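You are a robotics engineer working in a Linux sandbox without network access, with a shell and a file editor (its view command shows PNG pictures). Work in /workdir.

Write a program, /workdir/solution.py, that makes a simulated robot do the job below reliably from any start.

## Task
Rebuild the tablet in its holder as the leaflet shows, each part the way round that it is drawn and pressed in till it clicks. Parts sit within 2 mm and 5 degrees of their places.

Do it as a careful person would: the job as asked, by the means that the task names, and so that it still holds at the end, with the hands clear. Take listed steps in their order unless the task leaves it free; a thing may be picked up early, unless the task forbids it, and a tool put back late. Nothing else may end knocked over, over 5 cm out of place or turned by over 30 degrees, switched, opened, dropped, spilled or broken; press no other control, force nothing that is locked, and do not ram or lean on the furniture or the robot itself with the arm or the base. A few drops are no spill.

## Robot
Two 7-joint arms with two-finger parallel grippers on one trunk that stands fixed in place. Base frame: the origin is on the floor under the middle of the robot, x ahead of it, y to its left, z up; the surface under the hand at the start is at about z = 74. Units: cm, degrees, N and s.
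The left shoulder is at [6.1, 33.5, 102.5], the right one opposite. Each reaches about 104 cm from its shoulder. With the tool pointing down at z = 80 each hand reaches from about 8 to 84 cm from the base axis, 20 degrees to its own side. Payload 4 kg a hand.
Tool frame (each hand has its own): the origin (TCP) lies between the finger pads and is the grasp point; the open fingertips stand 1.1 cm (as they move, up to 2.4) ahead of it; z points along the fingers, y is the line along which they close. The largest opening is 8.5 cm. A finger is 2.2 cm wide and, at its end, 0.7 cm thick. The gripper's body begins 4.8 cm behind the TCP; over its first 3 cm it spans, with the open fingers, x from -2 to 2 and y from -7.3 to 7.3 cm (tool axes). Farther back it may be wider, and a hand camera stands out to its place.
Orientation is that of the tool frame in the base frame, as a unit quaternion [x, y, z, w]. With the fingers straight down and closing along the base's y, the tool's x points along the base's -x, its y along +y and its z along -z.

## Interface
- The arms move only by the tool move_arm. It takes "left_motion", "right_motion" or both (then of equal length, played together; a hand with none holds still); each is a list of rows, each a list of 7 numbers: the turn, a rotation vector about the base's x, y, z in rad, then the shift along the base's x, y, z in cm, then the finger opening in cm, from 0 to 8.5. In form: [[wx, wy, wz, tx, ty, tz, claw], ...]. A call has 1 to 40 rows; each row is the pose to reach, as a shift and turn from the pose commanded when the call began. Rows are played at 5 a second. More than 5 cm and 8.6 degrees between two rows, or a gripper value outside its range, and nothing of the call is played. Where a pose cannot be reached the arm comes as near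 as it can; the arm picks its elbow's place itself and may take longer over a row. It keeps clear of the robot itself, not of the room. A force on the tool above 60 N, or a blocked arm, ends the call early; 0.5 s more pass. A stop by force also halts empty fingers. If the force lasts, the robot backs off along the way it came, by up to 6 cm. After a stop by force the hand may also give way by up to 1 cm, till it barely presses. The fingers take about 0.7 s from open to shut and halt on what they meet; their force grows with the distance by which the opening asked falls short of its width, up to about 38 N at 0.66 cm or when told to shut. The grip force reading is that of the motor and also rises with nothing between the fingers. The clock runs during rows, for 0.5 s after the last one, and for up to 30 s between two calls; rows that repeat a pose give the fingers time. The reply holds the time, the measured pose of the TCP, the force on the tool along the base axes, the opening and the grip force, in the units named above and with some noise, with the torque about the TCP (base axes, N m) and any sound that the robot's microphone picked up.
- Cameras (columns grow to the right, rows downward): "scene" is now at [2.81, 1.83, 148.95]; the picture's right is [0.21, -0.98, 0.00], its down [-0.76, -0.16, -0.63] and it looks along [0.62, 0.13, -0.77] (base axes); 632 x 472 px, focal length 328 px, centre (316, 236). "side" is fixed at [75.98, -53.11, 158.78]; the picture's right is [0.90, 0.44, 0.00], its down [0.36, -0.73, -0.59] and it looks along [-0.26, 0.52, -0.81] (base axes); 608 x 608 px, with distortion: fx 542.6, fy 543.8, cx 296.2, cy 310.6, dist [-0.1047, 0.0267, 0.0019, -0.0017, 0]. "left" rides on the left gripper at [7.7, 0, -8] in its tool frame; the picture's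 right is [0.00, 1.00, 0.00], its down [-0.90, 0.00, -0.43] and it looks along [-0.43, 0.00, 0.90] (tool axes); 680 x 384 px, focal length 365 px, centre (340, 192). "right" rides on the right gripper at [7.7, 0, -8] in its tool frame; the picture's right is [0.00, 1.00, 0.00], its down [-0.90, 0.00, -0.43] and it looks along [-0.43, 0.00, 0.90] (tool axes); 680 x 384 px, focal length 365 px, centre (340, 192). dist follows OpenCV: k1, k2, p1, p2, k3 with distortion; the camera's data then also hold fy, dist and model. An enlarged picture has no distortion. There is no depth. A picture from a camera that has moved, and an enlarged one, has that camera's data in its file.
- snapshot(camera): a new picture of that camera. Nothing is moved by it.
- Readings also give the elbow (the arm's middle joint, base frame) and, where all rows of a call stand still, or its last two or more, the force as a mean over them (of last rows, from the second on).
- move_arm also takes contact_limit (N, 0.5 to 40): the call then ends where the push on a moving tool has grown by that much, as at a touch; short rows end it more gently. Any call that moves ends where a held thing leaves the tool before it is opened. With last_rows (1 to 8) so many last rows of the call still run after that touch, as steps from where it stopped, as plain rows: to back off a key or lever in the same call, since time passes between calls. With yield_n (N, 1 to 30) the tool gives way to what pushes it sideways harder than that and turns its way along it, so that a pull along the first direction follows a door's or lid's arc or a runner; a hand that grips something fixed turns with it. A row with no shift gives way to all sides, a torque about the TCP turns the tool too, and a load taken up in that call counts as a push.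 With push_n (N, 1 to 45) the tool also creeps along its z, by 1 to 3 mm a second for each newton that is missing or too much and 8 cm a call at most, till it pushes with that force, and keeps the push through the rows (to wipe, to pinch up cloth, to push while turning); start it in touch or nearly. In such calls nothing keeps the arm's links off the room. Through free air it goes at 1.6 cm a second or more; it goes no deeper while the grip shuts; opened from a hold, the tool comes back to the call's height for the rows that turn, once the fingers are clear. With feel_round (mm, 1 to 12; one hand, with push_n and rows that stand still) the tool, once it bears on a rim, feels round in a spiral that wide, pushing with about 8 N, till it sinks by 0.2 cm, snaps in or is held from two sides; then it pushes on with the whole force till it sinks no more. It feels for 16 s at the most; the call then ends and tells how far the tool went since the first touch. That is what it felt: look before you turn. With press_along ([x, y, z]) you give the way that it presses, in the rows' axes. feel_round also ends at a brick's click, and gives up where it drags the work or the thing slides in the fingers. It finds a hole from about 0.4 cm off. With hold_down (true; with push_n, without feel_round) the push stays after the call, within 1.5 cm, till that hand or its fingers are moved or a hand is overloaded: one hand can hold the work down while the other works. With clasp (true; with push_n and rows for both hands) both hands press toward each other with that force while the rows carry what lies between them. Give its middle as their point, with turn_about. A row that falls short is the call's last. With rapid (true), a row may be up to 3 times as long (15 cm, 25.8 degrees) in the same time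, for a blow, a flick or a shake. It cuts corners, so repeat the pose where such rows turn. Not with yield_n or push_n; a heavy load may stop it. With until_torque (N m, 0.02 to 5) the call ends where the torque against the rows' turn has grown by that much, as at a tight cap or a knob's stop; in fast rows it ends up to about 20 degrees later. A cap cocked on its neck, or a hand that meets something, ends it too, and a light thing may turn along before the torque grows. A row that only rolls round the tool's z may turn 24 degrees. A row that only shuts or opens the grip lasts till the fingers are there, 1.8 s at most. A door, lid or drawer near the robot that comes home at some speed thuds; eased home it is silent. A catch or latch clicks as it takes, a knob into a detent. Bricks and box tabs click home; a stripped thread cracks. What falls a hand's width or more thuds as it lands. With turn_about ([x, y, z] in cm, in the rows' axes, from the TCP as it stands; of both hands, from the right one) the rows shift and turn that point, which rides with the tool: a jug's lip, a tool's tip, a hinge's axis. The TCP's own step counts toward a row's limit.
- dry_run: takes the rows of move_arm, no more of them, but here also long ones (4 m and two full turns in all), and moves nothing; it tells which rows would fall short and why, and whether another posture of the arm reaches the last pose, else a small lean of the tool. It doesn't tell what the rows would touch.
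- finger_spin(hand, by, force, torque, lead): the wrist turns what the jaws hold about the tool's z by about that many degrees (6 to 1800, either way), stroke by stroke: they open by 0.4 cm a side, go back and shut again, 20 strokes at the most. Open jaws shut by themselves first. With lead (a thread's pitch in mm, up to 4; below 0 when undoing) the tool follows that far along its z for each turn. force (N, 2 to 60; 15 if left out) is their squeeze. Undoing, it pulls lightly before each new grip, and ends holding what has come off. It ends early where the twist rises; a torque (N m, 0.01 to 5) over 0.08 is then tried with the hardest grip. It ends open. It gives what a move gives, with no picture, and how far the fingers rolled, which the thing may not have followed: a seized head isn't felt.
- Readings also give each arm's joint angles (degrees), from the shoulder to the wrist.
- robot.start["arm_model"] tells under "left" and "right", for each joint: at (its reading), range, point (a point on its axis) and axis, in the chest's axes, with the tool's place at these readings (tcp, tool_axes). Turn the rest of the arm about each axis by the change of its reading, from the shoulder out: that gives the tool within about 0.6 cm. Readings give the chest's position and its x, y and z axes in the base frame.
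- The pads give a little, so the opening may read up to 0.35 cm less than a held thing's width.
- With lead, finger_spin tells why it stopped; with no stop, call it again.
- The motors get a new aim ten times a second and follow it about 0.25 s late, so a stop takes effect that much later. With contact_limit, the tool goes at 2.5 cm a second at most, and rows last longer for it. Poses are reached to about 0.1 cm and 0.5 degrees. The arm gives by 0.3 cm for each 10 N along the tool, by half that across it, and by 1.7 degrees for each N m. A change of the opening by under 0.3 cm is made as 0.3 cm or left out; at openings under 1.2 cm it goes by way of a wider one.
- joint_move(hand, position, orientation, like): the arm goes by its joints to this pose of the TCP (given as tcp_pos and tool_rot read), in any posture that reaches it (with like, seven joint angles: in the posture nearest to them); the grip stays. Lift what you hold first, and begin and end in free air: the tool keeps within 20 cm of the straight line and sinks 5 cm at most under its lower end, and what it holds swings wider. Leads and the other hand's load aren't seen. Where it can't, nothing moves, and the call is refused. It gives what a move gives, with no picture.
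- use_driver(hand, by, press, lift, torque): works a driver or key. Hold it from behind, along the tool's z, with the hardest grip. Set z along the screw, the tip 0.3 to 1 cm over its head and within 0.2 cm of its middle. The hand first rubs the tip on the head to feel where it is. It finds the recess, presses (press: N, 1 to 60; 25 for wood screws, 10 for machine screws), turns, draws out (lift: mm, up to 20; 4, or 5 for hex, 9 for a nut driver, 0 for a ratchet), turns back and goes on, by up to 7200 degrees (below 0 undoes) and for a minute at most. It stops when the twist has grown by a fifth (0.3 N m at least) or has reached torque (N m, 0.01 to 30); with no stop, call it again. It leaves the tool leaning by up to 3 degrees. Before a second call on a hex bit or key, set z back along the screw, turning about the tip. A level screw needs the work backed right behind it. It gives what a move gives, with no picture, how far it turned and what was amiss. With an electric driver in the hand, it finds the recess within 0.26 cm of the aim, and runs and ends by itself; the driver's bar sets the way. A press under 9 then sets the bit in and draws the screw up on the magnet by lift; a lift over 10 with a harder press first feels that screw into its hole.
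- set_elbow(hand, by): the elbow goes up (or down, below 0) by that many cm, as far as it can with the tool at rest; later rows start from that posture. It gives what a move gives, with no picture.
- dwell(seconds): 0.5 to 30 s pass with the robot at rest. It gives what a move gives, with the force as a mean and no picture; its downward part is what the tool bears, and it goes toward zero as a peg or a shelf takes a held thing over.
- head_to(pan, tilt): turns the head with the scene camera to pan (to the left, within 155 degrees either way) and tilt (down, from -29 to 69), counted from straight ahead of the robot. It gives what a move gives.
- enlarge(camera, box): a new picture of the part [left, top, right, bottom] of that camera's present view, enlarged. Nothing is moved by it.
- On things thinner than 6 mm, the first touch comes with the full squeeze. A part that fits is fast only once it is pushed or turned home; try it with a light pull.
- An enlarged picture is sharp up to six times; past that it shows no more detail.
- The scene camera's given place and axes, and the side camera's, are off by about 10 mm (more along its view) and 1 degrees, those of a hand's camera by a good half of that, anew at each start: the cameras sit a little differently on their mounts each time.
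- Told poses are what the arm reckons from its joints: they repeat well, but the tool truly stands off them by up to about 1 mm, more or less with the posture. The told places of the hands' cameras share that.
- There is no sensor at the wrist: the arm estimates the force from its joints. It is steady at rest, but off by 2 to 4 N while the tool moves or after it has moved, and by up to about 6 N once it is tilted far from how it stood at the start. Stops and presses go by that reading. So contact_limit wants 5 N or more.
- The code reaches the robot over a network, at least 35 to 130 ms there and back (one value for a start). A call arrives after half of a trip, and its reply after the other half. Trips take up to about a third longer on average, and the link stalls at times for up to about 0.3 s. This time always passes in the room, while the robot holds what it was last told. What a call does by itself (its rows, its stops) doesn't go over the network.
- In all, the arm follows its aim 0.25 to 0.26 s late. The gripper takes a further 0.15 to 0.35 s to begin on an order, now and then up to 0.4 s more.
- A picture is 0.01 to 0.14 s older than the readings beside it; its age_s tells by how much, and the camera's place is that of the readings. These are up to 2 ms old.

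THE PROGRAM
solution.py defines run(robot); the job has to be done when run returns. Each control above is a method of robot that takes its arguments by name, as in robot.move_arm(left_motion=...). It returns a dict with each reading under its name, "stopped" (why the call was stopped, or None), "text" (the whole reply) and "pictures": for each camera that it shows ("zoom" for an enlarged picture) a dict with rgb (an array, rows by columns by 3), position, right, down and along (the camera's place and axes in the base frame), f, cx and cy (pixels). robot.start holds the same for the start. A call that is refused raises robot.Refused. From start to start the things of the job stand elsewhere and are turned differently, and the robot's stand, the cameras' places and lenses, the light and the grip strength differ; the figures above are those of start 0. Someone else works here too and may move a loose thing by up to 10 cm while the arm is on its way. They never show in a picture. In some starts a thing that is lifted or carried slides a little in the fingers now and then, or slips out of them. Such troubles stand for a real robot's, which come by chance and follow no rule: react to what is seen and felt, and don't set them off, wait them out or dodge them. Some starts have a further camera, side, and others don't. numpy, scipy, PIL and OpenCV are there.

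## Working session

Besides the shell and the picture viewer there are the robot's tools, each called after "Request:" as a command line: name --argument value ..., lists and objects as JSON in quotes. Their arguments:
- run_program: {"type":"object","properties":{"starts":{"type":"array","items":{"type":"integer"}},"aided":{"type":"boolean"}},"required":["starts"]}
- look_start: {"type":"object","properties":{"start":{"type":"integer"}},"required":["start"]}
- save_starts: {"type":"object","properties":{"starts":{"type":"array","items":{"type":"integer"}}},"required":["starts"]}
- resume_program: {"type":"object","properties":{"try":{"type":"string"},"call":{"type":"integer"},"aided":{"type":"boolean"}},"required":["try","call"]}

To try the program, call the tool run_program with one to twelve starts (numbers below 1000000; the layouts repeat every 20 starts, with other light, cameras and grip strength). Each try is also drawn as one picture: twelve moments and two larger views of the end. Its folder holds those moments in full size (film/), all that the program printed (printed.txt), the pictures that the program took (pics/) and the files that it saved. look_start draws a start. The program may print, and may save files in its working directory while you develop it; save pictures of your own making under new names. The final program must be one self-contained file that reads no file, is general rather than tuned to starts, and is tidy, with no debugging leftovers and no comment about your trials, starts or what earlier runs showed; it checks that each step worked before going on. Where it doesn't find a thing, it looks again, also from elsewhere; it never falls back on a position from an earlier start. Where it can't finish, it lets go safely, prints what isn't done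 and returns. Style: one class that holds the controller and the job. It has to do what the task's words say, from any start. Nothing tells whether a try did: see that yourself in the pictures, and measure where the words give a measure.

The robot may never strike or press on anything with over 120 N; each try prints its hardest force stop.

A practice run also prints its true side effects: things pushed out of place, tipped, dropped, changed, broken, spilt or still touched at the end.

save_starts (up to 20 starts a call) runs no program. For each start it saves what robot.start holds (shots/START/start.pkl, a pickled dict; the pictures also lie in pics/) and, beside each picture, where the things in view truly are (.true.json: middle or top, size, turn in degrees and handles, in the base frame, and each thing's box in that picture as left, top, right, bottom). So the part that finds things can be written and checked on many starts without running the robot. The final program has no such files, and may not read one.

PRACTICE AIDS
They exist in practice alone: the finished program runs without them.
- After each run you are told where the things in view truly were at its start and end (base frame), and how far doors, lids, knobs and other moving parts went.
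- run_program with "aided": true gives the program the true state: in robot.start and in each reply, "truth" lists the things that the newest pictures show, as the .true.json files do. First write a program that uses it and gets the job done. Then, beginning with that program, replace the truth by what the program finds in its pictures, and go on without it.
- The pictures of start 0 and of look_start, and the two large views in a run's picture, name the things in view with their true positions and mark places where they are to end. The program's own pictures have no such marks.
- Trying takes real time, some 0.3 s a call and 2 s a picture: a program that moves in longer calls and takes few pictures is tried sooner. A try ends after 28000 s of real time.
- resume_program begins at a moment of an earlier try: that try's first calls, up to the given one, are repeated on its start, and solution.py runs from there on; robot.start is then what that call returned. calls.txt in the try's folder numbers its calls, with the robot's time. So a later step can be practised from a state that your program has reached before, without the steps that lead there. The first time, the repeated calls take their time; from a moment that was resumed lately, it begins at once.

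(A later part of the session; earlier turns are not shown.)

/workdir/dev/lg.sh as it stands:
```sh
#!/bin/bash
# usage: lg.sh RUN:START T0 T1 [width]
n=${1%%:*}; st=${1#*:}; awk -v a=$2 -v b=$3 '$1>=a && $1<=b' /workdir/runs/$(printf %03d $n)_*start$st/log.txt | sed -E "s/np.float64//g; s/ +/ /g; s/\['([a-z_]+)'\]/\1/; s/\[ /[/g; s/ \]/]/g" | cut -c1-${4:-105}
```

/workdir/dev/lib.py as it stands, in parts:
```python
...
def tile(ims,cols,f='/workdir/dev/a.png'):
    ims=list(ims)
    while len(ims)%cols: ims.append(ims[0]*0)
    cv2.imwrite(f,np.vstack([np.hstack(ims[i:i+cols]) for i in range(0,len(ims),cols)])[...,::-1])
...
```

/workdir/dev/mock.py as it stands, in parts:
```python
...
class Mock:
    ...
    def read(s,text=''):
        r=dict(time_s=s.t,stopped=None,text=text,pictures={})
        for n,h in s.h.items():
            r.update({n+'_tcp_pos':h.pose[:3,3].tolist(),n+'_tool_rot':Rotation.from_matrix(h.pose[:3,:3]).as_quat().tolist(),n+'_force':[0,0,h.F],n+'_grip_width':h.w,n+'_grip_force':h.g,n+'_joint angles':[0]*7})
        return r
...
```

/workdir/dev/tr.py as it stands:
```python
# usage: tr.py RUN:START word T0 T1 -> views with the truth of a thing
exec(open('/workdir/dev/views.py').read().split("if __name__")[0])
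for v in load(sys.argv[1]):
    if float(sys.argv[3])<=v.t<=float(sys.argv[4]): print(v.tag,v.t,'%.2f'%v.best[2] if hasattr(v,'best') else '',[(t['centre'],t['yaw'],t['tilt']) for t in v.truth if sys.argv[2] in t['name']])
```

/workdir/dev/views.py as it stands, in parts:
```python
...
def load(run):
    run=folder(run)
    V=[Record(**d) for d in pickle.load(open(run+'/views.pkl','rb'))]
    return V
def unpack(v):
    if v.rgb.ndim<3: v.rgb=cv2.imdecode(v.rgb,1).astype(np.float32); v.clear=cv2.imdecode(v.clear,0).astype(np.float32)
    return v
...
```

View /workdir/dev/a.png

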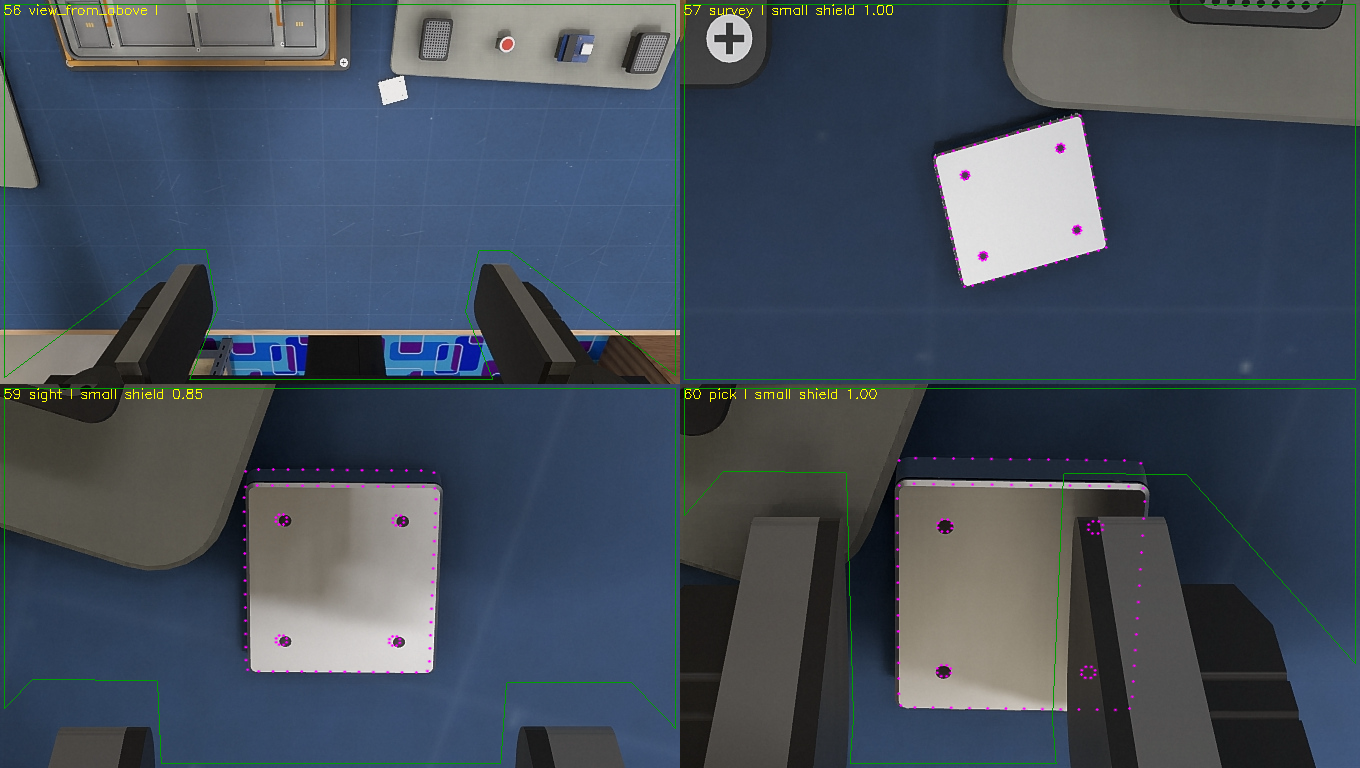

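```bash
cd /workdir; for s in 0 9 13 15; do echo == $s; awk '/STEP/{st=$4" "$5} /snap|pop/{ if ($0 ~ /text/) {t=$0; getline; print st, "|", t, "|", $0}}' runs/024_start$s/log.txt | sed -E "s/'stops so far[^']*'//; s/ +/ /g; s/text: //; s/err \[[^]]*\]//; s/ q .*//; s/ call//" | cut -c1-130; done
```

```text
== 0
main board | 150.7 ['heard: snap'] | 150.7 ['press'] l  F [-3.1 3.3 32.6] w 0.0 27.3
wide shield | 195.5 ['heard: snap'] | 195.5 ['press'] r  F [-1.8 -3.6 23.1] w 0.0 28.3
small shield | 234.7 ['heard: snap'] | 234.7 ['press'] r  F [ 0.4 -1.8 13. ] w 0.0 27.8
large camera | 274.2 ['heard: snap'] | 274.2 ['press'] l  F [-1. 1.1 13.9] w 0.0 28.2
small camera | 341.3 ['heard: snap', , 'stopped in row 2 (left hand): the force on the tool passed its limit at 60 N (the readings
vibration motor | 375.0 ['heard: snap', ] | 375.0 ['press'] l  F [-0.1 0.9 11.2] w 0.0 27.8
antenna | 950.8 ['heard: snap', ] | 950.8 ['press'] r  F [-0.4 0. 7.1] w 0.0 27.8
charging board | 982.6 ['heard: snap', ] | 982.6 ['press'] r  F [0.1 1.2 8.3] w 0.0 28.5
headphone socket | 1016.5 ['heard: snap', ] | 1016.5 ['press'] r  F [-2.3 -0.6 18.4] w 0.0 28.0
loudspeaker | 1054.7 ['heard: snap', ] | 1054.7 ['press'] r  F [-2.2 -4.3 20.8] w 0.0 27.7
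loudspeaker | 1087.5 ['heard: snap', ] | 1087.5 ['press'] r  F [-0.1 0.2 13.6] w 0.0 28.2
battery | 1127.3 ['heard: snap', ] | 1127.3 ['press'] l  F [-1.9 1.6 14.4] w 0.0 28.2
battery | 1161.9 ['heard: snap', ] | 1161.9 ['press'] l  F [-2.3 2.6 15.3] w 0.0 27.7
back cover | 1246.2 ['heard: snap', ] | 1246.2 ['press'] l  F [-4.5 2.2 22. ] w 0.0 27.8
back cover | 1247.7 ['heard: pop', ] | 1247.7 ['press'] l  F [-0.8 0.5 0. ] w 0.0 28.9
back cover | 1253.5 ['heard: snap', ] | 1253.5 ['press'] l  F [-1.3 -0.1 2.8] w 0.0 27.2
white plate | 1286.3 ['heard: snap', ] | 1286.3 ['press'] l  F [-1.8 1.3 14.3] w 0.0 27.9
camera window | 1319.5 ['heard: snap', ] | 1319.5 ['press'] l  F [-3.5 1.4 14.6] w 0.0 27.9
== 9
main board | 146.3 ['heard: snap'] | 146.3 ['press'] l  F [-4.1 1.2 29.5] w 0.0 36.6
wide shield | 219.5 ['heard: snap'] | 219.5 ['press'] l  F [-3. -1.1 16.9] w 0.0 36.1
large camera | 472.3 ['heard: snap'] | 472.3 ['press'] l  F [-1.5 -1.2 7.6] w 0.0 36.2
small camera | 601.5 ['heard: snap'] | 601.5 ['press'] l  F [-4.2 3. 36.9] w 0.0 36.1
vibration motor | 634.7 ['heard: snap'] | 634.7 ['press'] l  F [-0.8 1.3 13.4] w 0.0 35.8
card reader | 706.3 ['heard: snap'] | 706.3 ['press'] l  F [-1.3 0.3 9.4] w 0.0 35.5
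antenna | 782.4 ['heard: snap'] | 782.4 ['press'] l  F [-1.1 0.5 13.3] w 0.0 35.1
charging board | 866.0 ['heard: snap'] | 866.0 ['press'] l  F [-1.9 0.4 9.4] w 0.0 35.9
headphone socket | 1010.7 ['heard: snap'] | 1010.7 ['press'] l  F [-5.7 3.4 35.4] w 0.0 36.7
loudspeaker | 1046.6 ['heard: snap'] | 1046.6 ['press'] l  F [-2.2 0. 30.2] w 0.0 36.2
loudspeaker | 1048.2 ['heard: pop'] | 1048.2 ['press'] l  F [ 0. -1.2 -1.2] w 0.0 35.4
loudspeaker | 1058.4 ['heard: snap'] | 1058.4 ['press'] l  F [-5.1 2.8 26.4] w 0.0 36.2
loudspeaker | 1099.4 ['heard: snap'] | 1099.4 ['press'] r  F [-6.3 -2.8 26.1] w 0.0 35.5
loudspeaker | 1101.0 ['heard: pop'] | 1101.0 ['press'] r  F [-1.4 1.1 -0.1] w 0.0 33.8
loudspeaker | 1103.1 ['heard: snap'] | 1103.1 ['lift'] r  F [-1.7 0.3 0.2] w 0.0 34.0
battery | 1138.4 ['heard: snap'] | 1138.4 ['press'] l  F [-0.9 0. 12.9] w 0.0 35.6
back cover | 1351.2 ['heard: snap', ] | 1351.2 ['press'] l  F [-1. 0.9 26.2] w 0.0 35.8
back cover | 1352.8 ['heard: pop', ] | 1352.8 ['press'] l  F [ 1.3 -0.2 -0.6] w 0.0 35.2
back cover | 1365.6 ['heard: snap', ] | 1365.6 ['press'] l  F [-2.8 1.9 27.7] w 0.0 36.4
white plate | 1402.8 ['heard: snap', ] | 1402.8 ['press'] l  F [-3.8 2.1 23.5] w 0.0 36.3
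camera window | 1436.5 ['heard: snap', ] | 1436.5 ['press'] l  F [-1.1 0. 11.8] w 0.0 35.8
== 13
main board | 148.5 ['heard: snap'] | 148.5 ['press'] l  F [-4.5 0. 32.4] w 0.0 35.9
wide shield | 220.0 ['heard: snap'] | 220.0 ['press'] l  F [-2.9 1.1 20. ] w 0.0 35.9
small shield | 290.8 ['heard: snap'] | 290.8 ['press'] l  F [-1.1 -0.3 10. ] w 0.0 36.6
large camera | 362.7 ['heard: snap'] | 362.7 ['press'] l  F [-2.7 0.9 20.6] w 0.0 35.8
small camera | 563.5 ['heard: snap'] | 563.5 ['press'] l  F [-3.4 2. 33.8] w 0.0 35.6
vibration motor | 595.1 ['heard: snap'] | 595.1 ['press'] l  F [-1.7 -0.4 12.5] w 0.0 36.5
card reader | 666.4 ['heard: snap'] | 666.4 ['press'] l  F [-2.1 -0.7 16.1] w 0.0 35.2
antenna | 704.4 ['heard: snap'] | 704.4 ['press'] r  F [-4. -0.6 16.9] w 0.0 36.2
charging board | 747.5 ['heard: snap'] | 747.5 ['press'] r  F [0.6 1.7 8.8] w 0.0 36.0
headphone socket | 887.8 ['heard: snap'] | 887.8 ['press'] r  F [-2.9 -0.4 29.4] w 0.0 35.8
loudspeaker | 1003.7 ['heard: snap'] | 1003.7 ['press'] l  F [-5.3 1.6 33.3] w 0.0 35.7
loudspeaker | 1040.7 ['heard: snap'] | 1040.7 ['press'] r  F [-2.9 0.7 13.6] w 0.0 36.0
battery | 1082.1 ['heard: snap'] | 1082.1 ['press'] l  F [-2.8 -0.2 22.4] w 0.0 35.5
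battery | 1083.6 ['heard: pop'] | 1083.6 ['press'] l  F [-0.6 -1.3 2.3] w 0.0 33.2
battery | 1085.1 ['heard: snap'] | 1085.1 ['lift'] l  F [ 0.5 -1.5 0.9] w 0.0 33.0
battery | 1115.2 ['heard: snap'] | 1115.2 ['press'] l  F [-4.6 1.5 22. ] w 0.0 35.8
battery | 1116.7 ['heard: pop'] | 1116.7 ['press'] l  F [-0.3 -1.2 3.2] w 0.0 36.2
battery | 1125.7 ['heard: snap'] | 1125.7 ['press'] l  F [-1.1 0.5 20. ] w 0.0 35.6
back cover | 1208.2 ['heard: snap'] | 1208.2 ['press'] l  F [-3.5 1.1 33.8] w 0.0 36.2
back cover | 1209.9 ['heard: pop'] | 1209.9 ['press'] l  F [ 0.3 -0.5 2.7] w 0.0 36.8
back cover | 1222.0 ['heard: snap'] | 1222.0 ['press'] l  F [-3.9 0.5 30.6] w 0.0 35.3
white plate | 1255.1 ['heard: snap'] | 1255.1 ['press'] l  F [-2.4 0.8 24.7] w 0.0 35.8
camera window | 1288.2 ['heard: snap'] | 1288.2 ['press'] l  F [-2. -1.9 15.2] w 0.0 35.6
== 15
main board | 169.8 ['heard: snap'] | 169.8 ['press'] l  F [-2.3 3. 26.9] w 0.0 26.2
wide shield | 212.4 ['heard: snap'] | 212.4 ['press'] r  F [-5. -2. 25.7] w 0.0 25.6
small shield | 243.8 ['heard: snap'] | 243.8 ['press'] r  F [-2.2 -0.4 9.4] w 0.0 26.2
large camera | 275.3 ['heard: snap'] | 275.3 ['press'] r  F [-2.7 -1.8 12.1] w 0.0 25.7
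small camera | 308.2 ['heard: snap'] | 308.2 ['press'] r  F [-2.2 -0.8 15.3] w 0.0 26.0
vibration motor | 339.9 ['heard: snap'] | 339.9 ['press'] r  F [ 0.3 0.7 10. ] w 0.0 26.0
card reader | 376.7 ['heard: snap'] | 376.7 ['press'] r  F [-4.4 -2.1 23.7] w 0.0 26.2
antenna | 409.8 ['heard: snap'] | 409.8 ['press'] r  F [-1.7 -0.6 16.3] w 0.0 25.8
charging board | 443.3 ['heard: snap'] | 443.3 ['press'] r  F [-0.6 0.1 16.1] w 0.0 25.8
headphone socket | 478.4 ['heard: snap'] | 478.4 ['press'] r  F [-4.6 -1.4 28.7] w 0.0 26.0
loudspeaker | 510.8 ['heard: snap'] | 510.8 ['press'] r  F [-1. -0.5 15.2] w 0.0 26.1
loudspeaker | 539.8 ['heard: snap'] | 539.8 ['press'] r  F [-3.1 -0.9 17.8] w 0.0 26.6
battery | 575.8 ['heard: snap'] | 575.8 ['press'] l  F [ 0.5 1.1 10.3] w 0.0 25.9
battery | 608.0 ['heard: snap'] | 608.0 ['press'] l  F [ 0. 0.7 10.2] w 0.0 26.3
back cover | 692.5 ['heard: snap'] | 692.5 ['press'] r  F [-1.3 -1.5 28.6] w 0.0 26.1
white plate | 763.6 ['heard: snap'] | 763.6 ['press'] l  F [-1.5 2.1 11.9] w 0.0 25.8
camera window | 813.1 ['heard: snap'] | 813.1 ['press'] r  F [ 0.5 1.1 10.4] w 0.0 26.0
```

```bash
cd /workdir; python3 dev/tr.py 24:13 "small camera" 375 500 | cut -c1-110; python3 dev/tr.py 24:13 "speaker" 895 1000 | cut -c1-150; dev/lg.sh 24:13 378 408 110
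```

```text
80 sight r small camera 375.8 1.00 [([62.6, -25.7, 75.8], -114.0, 0)]
81 sight r small camera 377.1 0.97 [([62.6, -25.7, 75.8], -114.0, 0)]
82 pick r small camera 381.2 1.00 [([62.6, -25.7, 75.8], -114.0, 0)]
83 look_at_held r small camera 385.8 1.00 [([74.5, 1.0, 78.0], -90.0, 0)]
84 refresh r tablet 385.8 0.96 [([74.5, 1.1, 78.0], -90.0, 0)]
85 refresh r tablet 393.5 1.00 [([74.5, 1.1, 76.3], -90.0, 0)]
86 sight r small camera 393.5 0.00 [([74.5, 1.1, 76.3], -90.0, 0)]
87 sight r small camera 393.5 0.67 [([74.5, 1.1, 76.3], -90.0, 0)]
88 refresh r tablet 408.2 1.00 [([72.1, 3.8, 76.4], -12.0, 18)]
89 sight r small camera 408.2 0.76 [([72.1, 3.8, 76.4], -12.0, 18)]
90 refresh r tablet 419.0 1.00 [([72.1, 3.8, 76.4], -11.0, 18)]
91 sight r small camera 419.0 0.73 [([72.1, 3.8, 76.4], -11.0, 18)]
92 refresh r tablet 429.8 0.99 [([72.1, 3.8, 76.4], -11.0, 17)]
93 sight r small camera 429.8 0.75 [([72.1, 3.8, 76.4], -11.0, 17)]
94 refresh r tablet 440.4 0.99 [([72.0, 3.8, 76.4], -10.0, 17)]
95 sight r small camera 440.4 0.74 [([72.0, 3.8, 76.4], -10.0, 17)]
96 refresh r tablet 449.8 1.00 [([72.0, 3.7, 76.4], -10.0, 17)]
97 sight r small camera 449.8 0.75 [([72.0, 3.7, 76.4], -10.0, 17)]
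98 view_from_above l  471.9  [([72.0, 3.7, 76.4], -10.0, 17)]
99 survey l small camera 471.9 0.99 [([72.0, 3.7, 76.4], -10.0, 17)]
100 sight l small camera 476.1 0.99 [([72.0, 3.7, 76.4], -10.0, 17)]
101 sight l small camera 477.3 0.88 [([72.0, 3.7, 76.4], -10.0, 17)]
102 pick l small camera 481.9 0.59 [([72.0, 3.8, 76.4], -11.0, 16)]
103 look_at_held l small camera 484.6 0.66 [([74.7, 1.0, 78.0], -1.0, 16)]
104 refresh l tablet 484.6 1.00 [([74.7, 1.0, 78.0], -1.0, 16)]
105 refresh l tablet 491.9 1.00 [([74.5, 1.0, 76.3], 3.0, 0)]
106 sight l small camera 491.9 0.94 [([74.5, 1.0, 76.3], 3.0, 0)]
178 sight r loudspeaker 896.5 0.97 [([61.4, -13.2, 75.8], -110.0, 0), ([55.4, -28.9, 75.8], -108.0, 0)]
179 sight r loudspeaker 897.7 0.95 [([61.4, -13.2, 75.8], -110.0, 0), ([55.4, -28.9, 75.8], -108.0, 0)]
180 pick r loudspeaker 902.0 0.97 [([61.4, -13.2, 75.8], -110.0, 0), ([55.4, -28.8, 75.8], -108.0, 0)]
181 look_at_held r loudspeaker 907.6 0.95 [([61.4, -13.2, 75.8], -110.0, 0), ([66.4, 15.1, 77.9], -90.0, 0)]
182 refresh r tablet 907.6 0.99 [([61.4, -13.2, 75.8], -110.0, 0), ([66.4, 15.1, 77.9], -90.0, 0)]
183 refresh r tablet 914.4 0.98 [([61.4, -13.2, 75.8], -110.0, 0), ([66.2, 15.1, 76.4], -89.0, 0)]
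184 sight r loudspeaker 914.4 0.81 [([61.4, -13.2, 75.8], -110.0, 0), ([66.2, 15.1, 76.4], -89.0, 0)]
185 refresh r tablet 925.4 0.98 [([61.4, -13.2, 75.8], -110.0, 0), ([66.3, 15.0, 76.4], -91.0, 0)]
186 sight r loudspeaker 925.4 0.81 [([61.4, -13.2, 75.8], -110.0, 0), ([66.3, 15.0, 76.4], -91.0, 0)]
187 refresh r tablet 936.6 0.98 [([61.4, -13.2, 75.8], -110.0, 0), ([66.2, 15.0, 76.4], -92.0, 0)]
188 sight r loudspeaker 936.6 0.84 [([61.4, -13.2, 75.8], -110.0, 0), ([66.2, 15.0, 76.4], -92.0, 0)]
189 refresh r tablet 947.2 0.98 [([61.4, -13.2, 75.8], -110.0, 0), ([66.2, 15.0, 76.4], -92.0, 0)]
190 sight r loudspeaker 947.2 0.80 [([61.4, -13.2, 75.8], -110.0, 0), ([66.2, 15.0, 76.4], -92.0, 0)]
191 refresh r tablet 957.0 0.98 [([61.4, -13.2, 75.8], -110.0, 0), ([66.2, 15.0, 76.4], -91.0, 0)]
192 sight r loudspeaker 957.0 0.81 [([61.4, -13.2, 75.8], -110.0, 0), ([66.2, 15.0, 76.4], -91.0, 0)]
193 refresh r tablet 966.7 0.98 [([61.4, -13.2, 75.8], -110.0, 0), ([66.2, 15.0, 76.4], -91.0, 0)]
194 sight r loudspeaker 966.7 0.79 [([61.4, -13.2, 75.8], -110.0, 0), ([66.2, 15.0, 76.4], -91.0, 0)]
195 view_from_above l  989.2  [([61.4, -13.2, 75.8], -110.0, 0), ([66.2, 15.0, 76.4], -89.0, 0)]
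196 survey l loudspeaker 989.2 0.97 [([61.4, -13.2, 75.8], -110.0, 0), ([66.2, 15.0, 76.4], -89.0, 0)]
197 refresh l tablet 993.0 0.99 [([61.4, -13.2, 75.8], -110.0, 0), ([66.2, 15.0, 76.4], -89.0, 0)]
198 sight l loudspeaker 993.0 0.97 [([61.4, -13.2, 75.8], -110.0, 0), ([66.2, 15.0, 76.4], -89.0, 0)]
 379.5 pick r err [0.03 0.01 -0.03] F [-0.1 0.7 0.8] w 1.71 0.0 q [9 47 -3 91 17 34 -48]
 381.2 pick r err [0.03 0.02 -0.01] F [-0.1 0.7 0.8] w 0.99 27.8 q [9 47 -3 91 17 34 -48]
 382.6 pick r err [0.02 0. 0.05] F [0.2 0.4 -0.1] w 0.99 28.0 q [9 44 -4 90 16 36 -47]
 382.6 held [0.01 -0.06 0.01 0.1 -0.1 -0.15] match 1.00 w 0.99
 385.8 set_down r err [-0. -0.03 -0.03] F [0.8 0.1 -0.3] w 0.99 28.5 q [27 71 -9 29 15 69 -33]
 385.8 slid [-0. -0. -0. 0. 0. 0.02] match 1.00 w 0.99
 385.8 refresh r tablet [0.02 0.05 -0.02 0.16] holder [-0.03 0.05 0.05] match 0.96
 387.2 set_down r err [0.01 0.04 0.01] F [0.3 0.2 1.2] w 0.99 27.9 q [27 72 -9 29 15 69 -33]
 388.8 set_down r err [-0.06 0. -0.] F [0.2 -0.8 1.4] w 0.99 28.1 q [27 72 -9 30 15 68 -33]
 390.1 release r err [-0.06 0. 0.01] F [0.2 -0.9 1.4] w 1.29 0.1 q [27 72 -9 30 15 68 -33]
 392.0 lift r err [0.01 0.04 0.05] F [0.4 1.3 -0.5] w 1.29 0.1 q [27 70 -9 26 15 74 -32]
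 393.5 square r err [0.01 0.03 -0.01] F [-0.3 0.4 -0.4] w 0.0 36.7 q [27 69 -8 29 16 71 -33]
 393.5 refresh r tablet [-0.02 -0.01 0.04 0.11] holder [-0.05 0.04 0.16] match 1.00
 393.5 CHECK [-1.46 1.07 -0.02 -5.88] match 0.67
 395.5 draw r err [-0. 0.01 -0.04] F [0.9 1. 0.5] w 0.0 36.5 q [30 69 -5 29 17 68 -42]
 397.4 draw r err [-0.02 0.02 0.02] F [-1.1 0.9 -0.2] w 0.0 36.8 q [30 71 -5 32 17 63 -43]
 399.1 draw r err [0.02 0.08 0.04] F [-1.1 0.1 1.] w 0.0 35.9 q [29 72 -7 32 20 63 -44]
 403.1 draw r err [-0.02 0.03 0.01] F [-0.5 0.9 0.8] w 0.0 36.5 q [27 67 -9 43 21 56 -39]
 404.2 draw r err [0.03 0.05 0.04] F [0. 0.4 1.2] w 0.0 36.2 q [27 67 -9 42 20 57 -39]
 406.5 lift r err [-0.02 0.02 -0.14] F [0.4 0.1 0.7] w 0.0 36.3 q [27 64 -9 40 20 62 -37]
 406.5 DRAW
```

```bash
cd /workdir; python3 dev/views.py 24:13 3 0.7 83 86 87 89 99 184 186 198 183
```

```text
(no output)
```

View /workdir/dev/a.png

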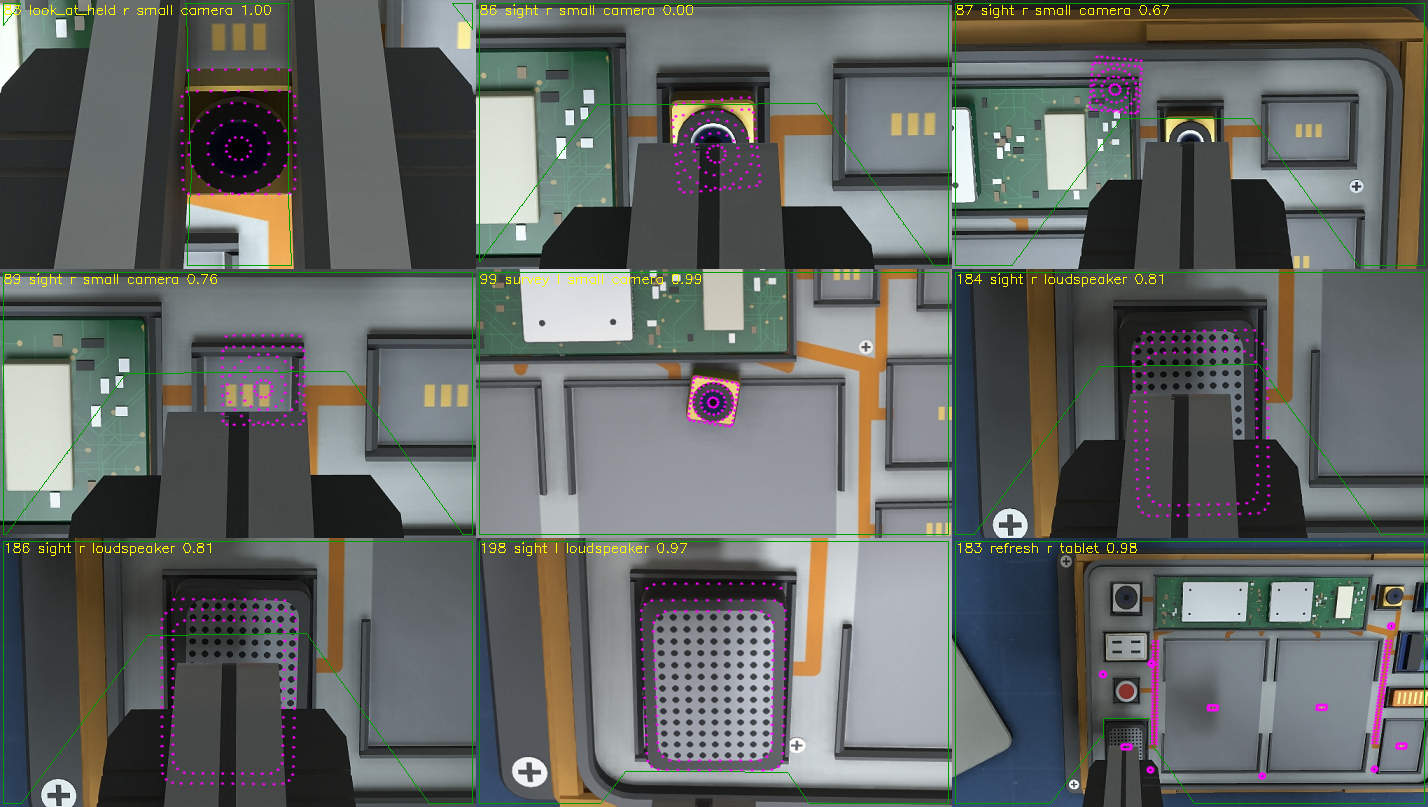

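```bash
cd /workdir; dev/lg.sh 24:0 296 346 130 | grep -v "text:"; python3 dev/tr.py 24:0 "small camera" 296 346 | cut -c1-110
```

```text
 298.4 !! play the right arm stopped: stopped in row 11 (right hand): the held thing left the tool; the commanded pose is now the 
 298.4 set_down r err [0. 0. 0.] F [0.9 -0.6 -0.5] w 0.31 0.2 q [33 70 -2 31 2 79 -34]
 298.4 !! fit_part the right arm stopped: stopped in row 11 (right hand): the held thing left the tool; the commanded pose is now 
 299.9 release r err [-0.01 0. -0.04] F [1. -0.7 -0.4] w 0.67 0.2 q [33 70 -2 31 2 79 -34]
 301.4 lift r err [0. -0.01 0.04] F [1.5 0.4 -1.4] w 0.67 0.1 q [33 68 -2 27 2 85 -34]
 305.7 park r err [-0.02 -0.02 -0.01] F [2.3 -0.3 -0.7] w 0.67 0.1 q [-46 11 -33 101 6 70 101]
 310.7 view_from_above l err [-0.05 -0.07 0.02] F [0.1 0.7 -1.2] w 8.52 0.0 q [24 55 -3 31 2 95 -25]
 310.7 survey [64.59 6.02 77.69] {'small camera': [[64.73, 5.98, 75.5, -106.39]]}
 313.8 square l err [-0.07 0.01 0.] F [-0.2 0.6 -1.] w 0.0 30.3 q [22 57 -6 54 5 69 -11]
 313.8 refresh l tablet [0.01 -0.09 0.03 0.25] holder [0.03 0.09 0.31] match 0.79
 313.8 CHECK [0.02 0.31 -0.03 -17.85] match 0.77
 315.4 draw l err [-0.05 -0.04 -0.03] F [0. 0.8 -1.3] w 0.0 30.5 q [22 57 -6 53 6 70 -10]
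 316.6 draw l err [-0.01 0.01 -0.05] F [-1. 1.5 -0.8] w 0.0 30.7 q [22 60 -6 55 6 65 -10]
 318.5 draw l err [0.19 -0.02 0.48] F [1.4 1.4 5.5] w 0.0 28.2 q [22 60 -6 56 6 64 -10]
 320.1 draw l err [0.17 -0.11 0.47] F [1.8 -0.6 4.] w 0.0 27.8 q [24 59 -2 57 2 63 -26]
 321.4 draw l err [-0.09 0.04 -0.08] F [0.3 -0.2 -1.5] w 0.0 30.4 q [24 59 -2 57 2 64 -26]
 322.8 lift l err [-0.07 0.04 0.01] F [-0.3 0.2 -0.6] w 0.0 30.4 q [24 56 -2 55 2 69 -26]
 322.8 DRAW
 323.9 square l err [-0.02 -0.02 -0.05] F [-0.3 0.6 -0.4] w 0.0 30.2 q [24 57 -2 55 2 69 -26]
 323.9 refresh l tablet [0.02 -0. 0.01 -0.02] holder [0.05 0.09 0.29] match 0.98
 323.9 CHECK [0.2 -0.03 -0.01 -0.4] match 0.67
 325.7 draw l err [-0.05 -0.01 -0.06] F [-0.8 1.3 -0.2] w 0.0 30.6 q [24 57 -2 54 2 69 -26]
 326.9 draw l err [-0.05 -0.02 -0.01] F [-0.1 1.3 -0.3] w 0.0 30.3 q [24 59 -2 56 2 64 -26]
 328.8 draw l err [0.1 -0.06 0.43] F [-0.5 1.5 5.3] w 0.0 27.4 q [24 59 -2 57 2 63 -26]
 330.3 draw l err [0.12 -0.2 0.45] F [0. 0.8 4.6] w 0.0 27.8 q [24 60 -2 57 2 64 -26]
 331.5 draw l err [-0.04 0.02 -0.12] F [-0.4 1.8 -1.2] w 0.0 30.7 q [24 60 -1 56 2 64 -26]
 333.1 lift l err [-0.05 -0.03 -0.] F [0.5 1.5 -0.3] w 0.0 30.6 q [24 56 -2 54 2 70 -26]
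 333.1 DRAW
 334.2 square l err [-0.04 -0.03 -0.06] F [0.1 1.6 0.1] w 0.0 30.9 q [24 57 -2 54 2 69 -26]
 334.2 refresh l tablet [-0.01 -0.01 0.01 0.05] holder [0.03 0.09 0.34] match 1.00
 334.2 CHECK [-0.02 0.19 -0.01 -0.61] match 0.95
 335.7 draw l err [-0.04 -0.02 -0.05] F [0.3 2. -0.2] w 0.0 30.5 q [24 57 -2 54 2 70 -26]
 337.0 draw l err [-0.05 -0. 0.03] F [-0.7 1.4 -0.5] w 0.0 31.1 q [24 59 -2 56 2 65 -26]
 338.9 draw l err [0.04 -0.03 0.43] F [-1.8 2.6 7.1] w 0.0 27.9 q [24 60 -1 56 2 64 -26]
 340.3 draw l err [0.17 0.02 0.43] F [0.6 1.8 5.2] w 0.0 27.9 q [24 59 -1 57 2 63 -26]
 341.3 !! play the left arm stopped: stopped in row 2 (left hand): the force on the tool passed its limit at 60 N (the readings ar
 341.3 draw l err [0. 0. 0.] F [-0.5 1.4 -0.5] w 0.0 30.5 q [24 60 -1 56 2 64 -26]
 341.3 !! fit_part the left arm stopped: stopped in row 2 (left hand): the force on the tool passed its limit at 60 N (the reading
 343.4 release l err [0. -0.02 0.02] F [-0.5 1.6 -0.6] w 0.19 0.0 q [24 60 -1 57 2 64 -26]
 345.1 lift l err [-0.03 -0.02 0.1] F [0.3 0.2 -1.] w 0.19 0.0 q [24 56 -1 55 2 68 -26]
69 view_from_above l  310.7  [([64.9, 6.0, 76.4], -18.0, 17)]
70 survey l small camera 310.7 0.85 [([64.9, 6.0, 76.4], -18.0, 17)]
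71 refresh l tablet 313.8 0.79 [([64.9, 6.0, 76.4], -18.0, 17)]
72 sight l small camera 313.8 0.77 [([64.9, 6.0, 76.4], -18.0, 17)]
73 refresh l tablet 323.9 0.98 [([64.9, 6.1, 76.3], -1.0, 18)]
74 sight l small camera 323.9 0.65 [([64.9, 6.1, 76.3], -1.0, 18)]
75 sight l small camera 323.9 0.67 [([64.9, 6.1, 76.3], -1.0, 18)]
76 refresh l tablet 334.2 1.00 [([64.7, 6.1, 76.4], -1.0, 5)]
77 sight l small camera 334.2 0.95 [([64.7, 6.1, 76.4], -1.0, 5)]
```

```bash
cd /workdir; python3 dev/tr.py 24:0 "reader" 425 460 | cut -c1-110; dev/lg.sh 24:0 431 437 130 | grep -v text; python3 dev/tr.py 24:9 "battery" 1148 1182 | cut -c1-150;  dev/lg.sh 24:9 1150 1182 110 | grep -v text
```

```text
95 sight l card reader 426.9 0.97 [([44.2, 8.0, 74.2], -90.0, 0)]
96 pick l card reader 431.4 0.93 [([44.1, 8.0, 74.2], -90.0, 0)]
97 view_from_above l  441.9  [([47.4, 13.1, 74.2], -86.0, 180)]
98 survey l card reader 441.9 0.47 [([47.4, 13.1, 74.2], -86.0, 180)]
99 survey l card reader 441.9 0.44 [([47.4, 13.1, 74.2], -86.0, 180)]
100 survey l card reader 441.9 0.36 [([47.4, 13.1, 74.2], -86.0, 180)]
101 survey l card reader 441.9 0.43 [([47.4, 13.1, 74.2], -86.0, 180)]
102 view_from_above r  455.4  [([47.4, 13.1, 74.2], -86.0, 180)]
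103 survey r card reader 455.4 0.30 [([47.4, 13.1, 74.2], -86.0, 180)]
104 survey r card reader 455.4 0.56 [([47.4, 13.1, 74.2], -86.0, 180)]
105 survey r card reader 455.4 0.33 [([47.4, 13.1, 74.2], -86.0, 180)]
106 survey r card reader 455.4 0.37 [([47.4, 13.1, 74.2], -86.0, 180)]
 431.4 pick l err [0. 0.01 0.06] F [-1. 0.7 1.3] w 1.39 18.9 q [14 47 -29 104 34 39 27]
 433.9 pick l err [0. -0.02 0.02] F [-0.3 0.8 -1.2] w 1.39 16.7 q [13 43 -32 102 32 43 29]
 433.9 held [0.05 -0.06 -0.06 0.02 0.02 0.28] match 0.93 w 1.39
 435.3 !! play the left arm stopped: stopped in row 4 (left hand): the held thing left the tool; the commanded pose is now the mea
 435.3 set_down l err [0. 0. 0.] F [-0.2 0.6 -1.8] w 1.15 0.1 q [5 46 -32 96 31 48 39]
 435.3 !! fit_part the left arm stopped: stopped in row 4 (left hand): the held thing left the tool; the commanded pose is now the
 436.8 release l err [0.03 0.03 0.02] F [0. 0.9 -1.7] w 1.44 0.2 q [5 46 -32 96 31 48 39]
212 pick l battery 1151.7 0.90 [([64.5, 45.6, 75.7], -93.0, 0), ([68.5, 15.1, 76.2], -90.0, 0)]
213 view_from_above l  1160.9  [([66.8, 25.8, 74.5], -88.0, 6), ([68.5, 15.1, 76.2], -90.0, 0)]
214 survey l battery 1160.9 0.83 [([66.8, 25.8, 74.5], -88.0, 6), ([68.5, 15.1, 76.2], -90.0, 0)]
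215 sight l battery 1168.8 0.93 [([66.8, 25.8, 74.5], -88.0, 6), ([68.5, 15.1, 76.2], -90.0, 0)]
216 sight l battery 1170.5 0.83 [([66.8, 25.8, 74.5], -88.0, 6), ([68.5, 15.1, 76.2], -90.0, 0)]
217 pick l battery 1175.3 0.67 [([66.8, 25.8, 74.5], -88.0, 6), ([68.5, 15.2, 76.2], -90.0, 0)]
1151.7 pick l err [-0.04 0.04 0.01] F [1. 0.1 -0.3] w 5.4 16.3 q [-17 55 -10 71 10 55 8]
1153.0 pick l err [-0.03 -0.02 0.03] F [-0.2 0.4 -3.4] w 5.4 16.4 q [-17 53 -10 70 9 57 9]
1153.0 held [0.04 0.03 -0.01 0.01 0.14 -0.09] match 0.90 w 5.4
1155.7 !! play the left arm stopped: stopped in row 11 (left hand): the held thing left the tool; the commande
1155.7 set_down l err [0. 0. 0.] F [0.1 0.7 -1.] w 5.16 0.0 q [9 58 -9 61 8 62 -17]
1155.7 !! fit_part the left arm stopped: stopped in row 11 (left hand): the held thing left the tool; the comm
1157.0 release l err [0.04 0.03 -0.01] F [1. -0.4 -1.] w 5.43 0.1 q [9 57 -9 61 8 62 -17]
1158.4 lift l err [-0.09 -0.01 0.03] F [2.6 -0.4 -1.4] w 5.43 0.1 q [9 54 -9 59 7 68 -16]
1160.9 view_from_above l err [0.01 0.02 -0.1] F [1.1 1.2 -0.8] w 8.52 0.1 q [11 52 -8 29 6 99 -14]
1160.9 survey [67.39 18.96 77.68] {'battery': [[66.72, 25.69, 74.29, -88.9]]}
1160.9 PLAN battery ('left', 'cost 0.3', 'w', (5.42), 'post', array([0. , -0. , 0. , 180.44]))
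1167.2 pick l err [-0.01 -0.02 0.03] F [0. -0.1 -1.5] w 6.24 0.0 q [3 54 -7 66 7 60 -12]
1168.8 measure l err [0.04 -0.06 0.05] F [-1.2 -0.1 -1.2] w 6.24 0.1 q [3 47 -9 82 8 52 -15]
1170.5 measure l err [0.03 -0.03 0.01] F [0.3 -0.1 -1.9] w 6.24 0.1 q [3 54 -8 66 8 61 -13]
1170.5 measured [66.69 25.76 74.15 -0. -0. -88.65] z-floor -1.89 match 0.83
1171.6 pick l err [0.05 0.08 0.07] F [0.2 2.4 1.7] w 6.24 0.0 q [3 57 -8 67 8 57 -13]
1173.2 pick l err [0.14 -0.89 0.96] F [-2.7 -5.8 12.7] w 6.53 6.9 q [3 57 -8 68 7 55 -12]
1175.3 pick l err [0.15 -1.22 1.29] F [-3.9 -8.8 16.] w 5.4 8.6 q [3 57 -9 67 7 56 -12]
1177.5 pick l err [0.02 -0.01 0.02] F [2.4 0.4 -1.1] w 5.12 0.0 q [3 55 -8 67 7 58 -13]
1177.5 held [-1.33 -0.18 -1.25 -0.39 1.71 0.92] match 0.67 w 5.12
1180.3 set_down l err [0.06 -0.03 0.04] F [-0.4 1.2 -1.3] w 5.12 0.1 q [19 63 -7 46 6 71 -24]
1180.3 slid [0. 0. 0. -0. 0. 0.] match 0.67 w 5.12
1180.3 !! fit_part it slipped out of the fingers
1181.7 release l err [0.05 -0.02 -0.] F [0. 0.7 -2.] w 5.43 0.1 q [19 63 -7 46 6 71 -24]
```

```bash
cd /workdir; cat > /tmp/v2.py <<'EOF'
exec(open('/workdir/dev/views.py').read().split("if __name__")[0])
ims=[]
for run,idx in (('24:0',[97,98,70,77]),('24:9',[213,214])):
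    V=load(run)
    for i in idx:
        v=unpack(V[i]); ims.append(v.rgb.astype(np.uint8).copy())
tile(ims,2)
EOF
python3 /tmp/v2.py; cat dev/lib.py
```

```text
import pickle, json, glob, time, sys, os
src=''.join(open(f).read() for f in sorted(glob.glob('/workdir/src/[ab]_*.py')))
exec(compile(src,'src','exec'))
np.set_printoptions(precision=3,suppress=True,linewidth=200)
def mkview(p,c=np.zeros(6),hide=True):
    R=np.array([p['right'],p['down'],p['along']],float).T; u,_,vt=np.linalg.svd(R)
    T=np.eye(4); T[:3,:3]=u@vt; T[:3,3]=p['position']; T=T@from_vector(np.r_[c[:3],np.degrees(c[3:])])
    clear=np.zeros(p['rgb'].shape[:2],np.float32); clear[3:-3,3:-3]=1
    if hide and p['f']<370: clear[240:,:245]=0; clear[240:,435:]=0
    return Record(rgb=p['rgb'].astype(np.float32),pose=T,f=p['f'],centre=np.array([p['cx'],p['cy']]),clear=clear)
def overlay(view,edges,pose,k=1,col=(255,0,255),im=None):
    if im is None: im=cv2.resize(np.clip(view.rgb,0,255).astype(np.uint8),None,fx=k,fy=k,interpolation=cv2.INTER_CUBIC)
    rays=edges[:,:3]-carry_points(inverse(pose),view.pose[:3,3]); facing=-np.sum(rays*edges[:,3:6],1)/norm(rays,axis=1)
    for p in project(view,carry_points(pose,edges[(edges[:,6]==0)|(facing>0.2),:3])):
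        cv2.circle(im,(int((p[0]*k-.5)*16),int((p[1]*k-.5)*16)),12,col,-1,cv2.LINE_AA,4)
    return im
def tile(ims,cols,f='/workdir/dev/a.png'):
    ims=list(ims)
    while len(ims)%cols: ims.append(ims[0]*0)
    cv2.imwrite(f,np.vstack([np.hstack(ims[i:i+cols]) for i in range(0,len(ims),cols)])[...,::-1])
cL=np.load('/workdir/dev/cam0_left.npy'); cR=np.load('/workdir/dev/cam0_right.npy')
```

View /workdir/dev/a.png

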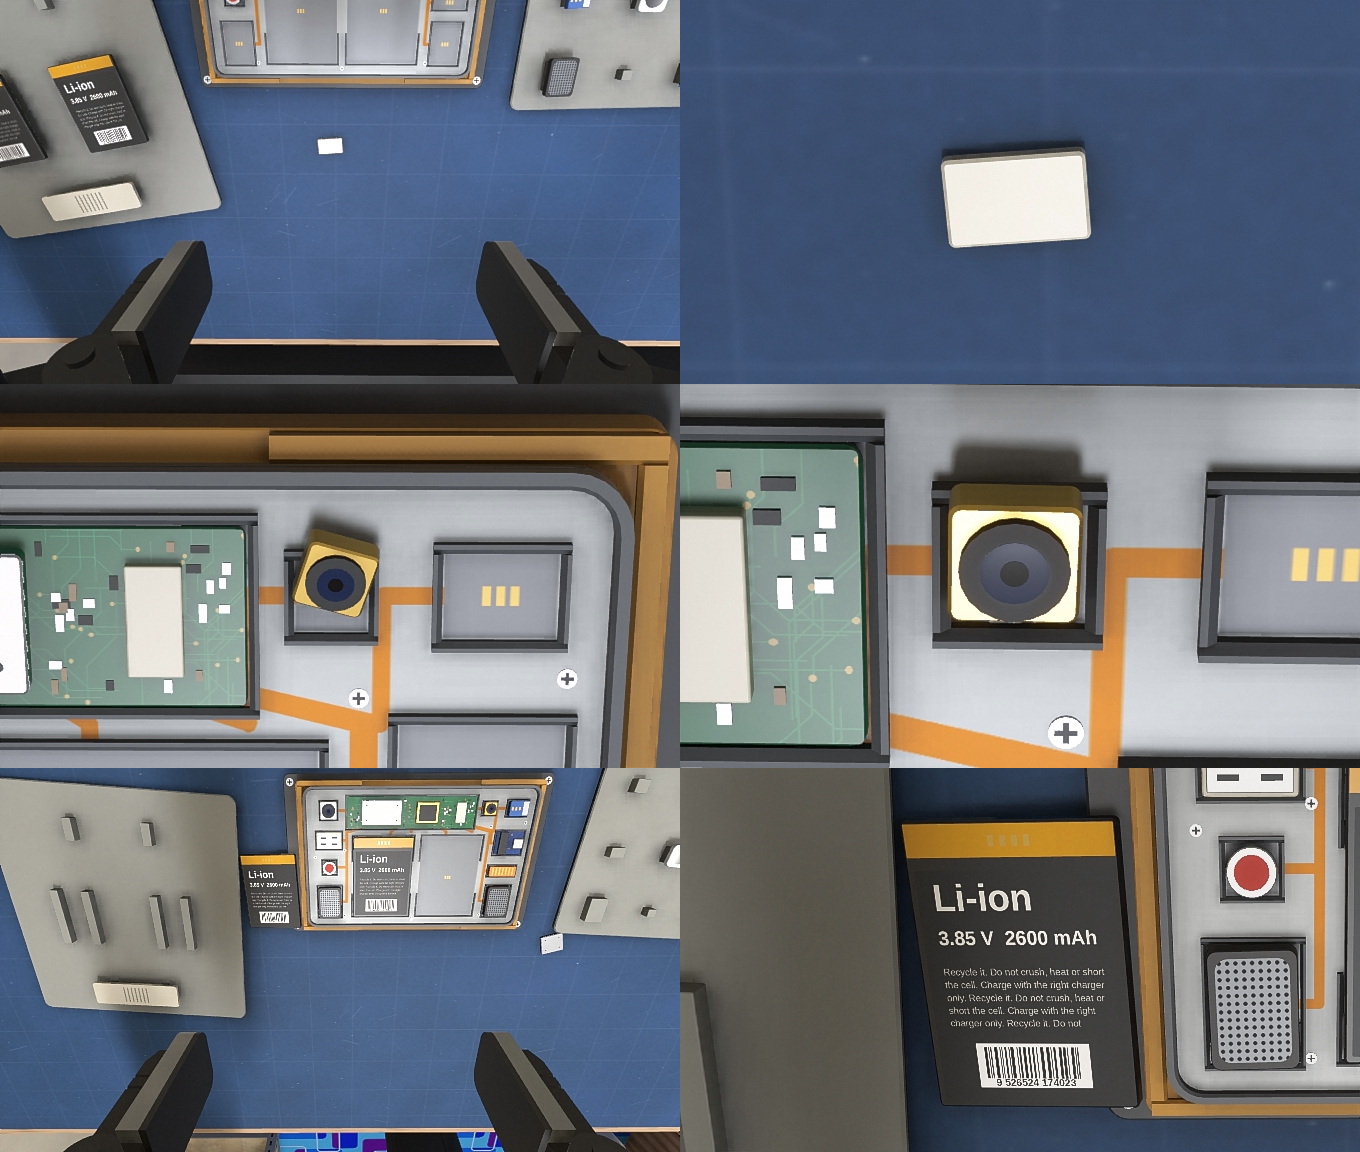

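```bash
cd /workdir
grep -nE " (53[3-7]|89[0-9]|90[0-9])\.[0-9]" runs/024_start9/calls.txt | cut -c1-100 | head -30; head -3 runs/024_start9/calls.txt | cut -c1-200; dev/lg.sh 24:9 885 896 110
```

```text
331:331 534.6 s move_arm
332:332 535.6 s move_arm
333:333 535.7 s enlarge
334:334 535.8 s enlarge
335:335 537.0 s move_arm
590:590 890.8 s move_arm
591:591 890.9 s enlarge
592:592 891.1 s enlarge
593:593 892.1 s move_arm
594:594 893.7 s move_arm
595:595 895.1 s move_arm
596:596 896.3 s move_arm
597:597 897.4 s move_arm
598:598 898.6 s move_arm
599:599 899.8 s move_arm
600:600 901.0 s move_arm
601:601 902.9 s move_arm
602:602 904.9 s move_arm
603:603 906.9 s move_arm
604:604 909.0 s move_arm
1 1.1 s dwell
2 1.1 s snapshot
3 1.2 s snapshot
 886.8 release l err [0.01 0. 0.07] F [0.6 -0.2 0.] w 1.92 0.0 q [21 68 -15 40 21 63 -33]
 889.1 lift l err [-0.01 -0.05 -0.06] F [0.1 -1. -1.4] w 1.92 0.1 q [21 65 -15 38 20 68 -32]
 890.8 square l err [-0.01 0. 0.09] F [-0.5 -0.4 -1.1] w 0.0 34.4 q [21 68 -15 30 20 73 -31]
 890.8 refresh l tablet [-0.01 0.01 0.02 0.1] holder [0.09 -0.07 0.92] match 1.00
 890.8 CHECK [-0.01 -0.03 -0.05 -0.14] match 1.00
 892.1 press l err [-0.04 -0.02 0.02] F [-0.5 -0.5 -1.3] w 0.0 34.2 q [21 68 -15 30 20 73 -31]
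 893.7 press l err [0.03 -0.07 0.01] F [0.1 -0.4 -2.3] w 0.0 34.7 q [21 71 -16 33 21 69 -32]
 895.1 press l err [0.07 -0.09 0.46] F [0.5 -1.5 2.6] w 0.0 35.8 q [21 71 -16 34 21 68 -32]
```

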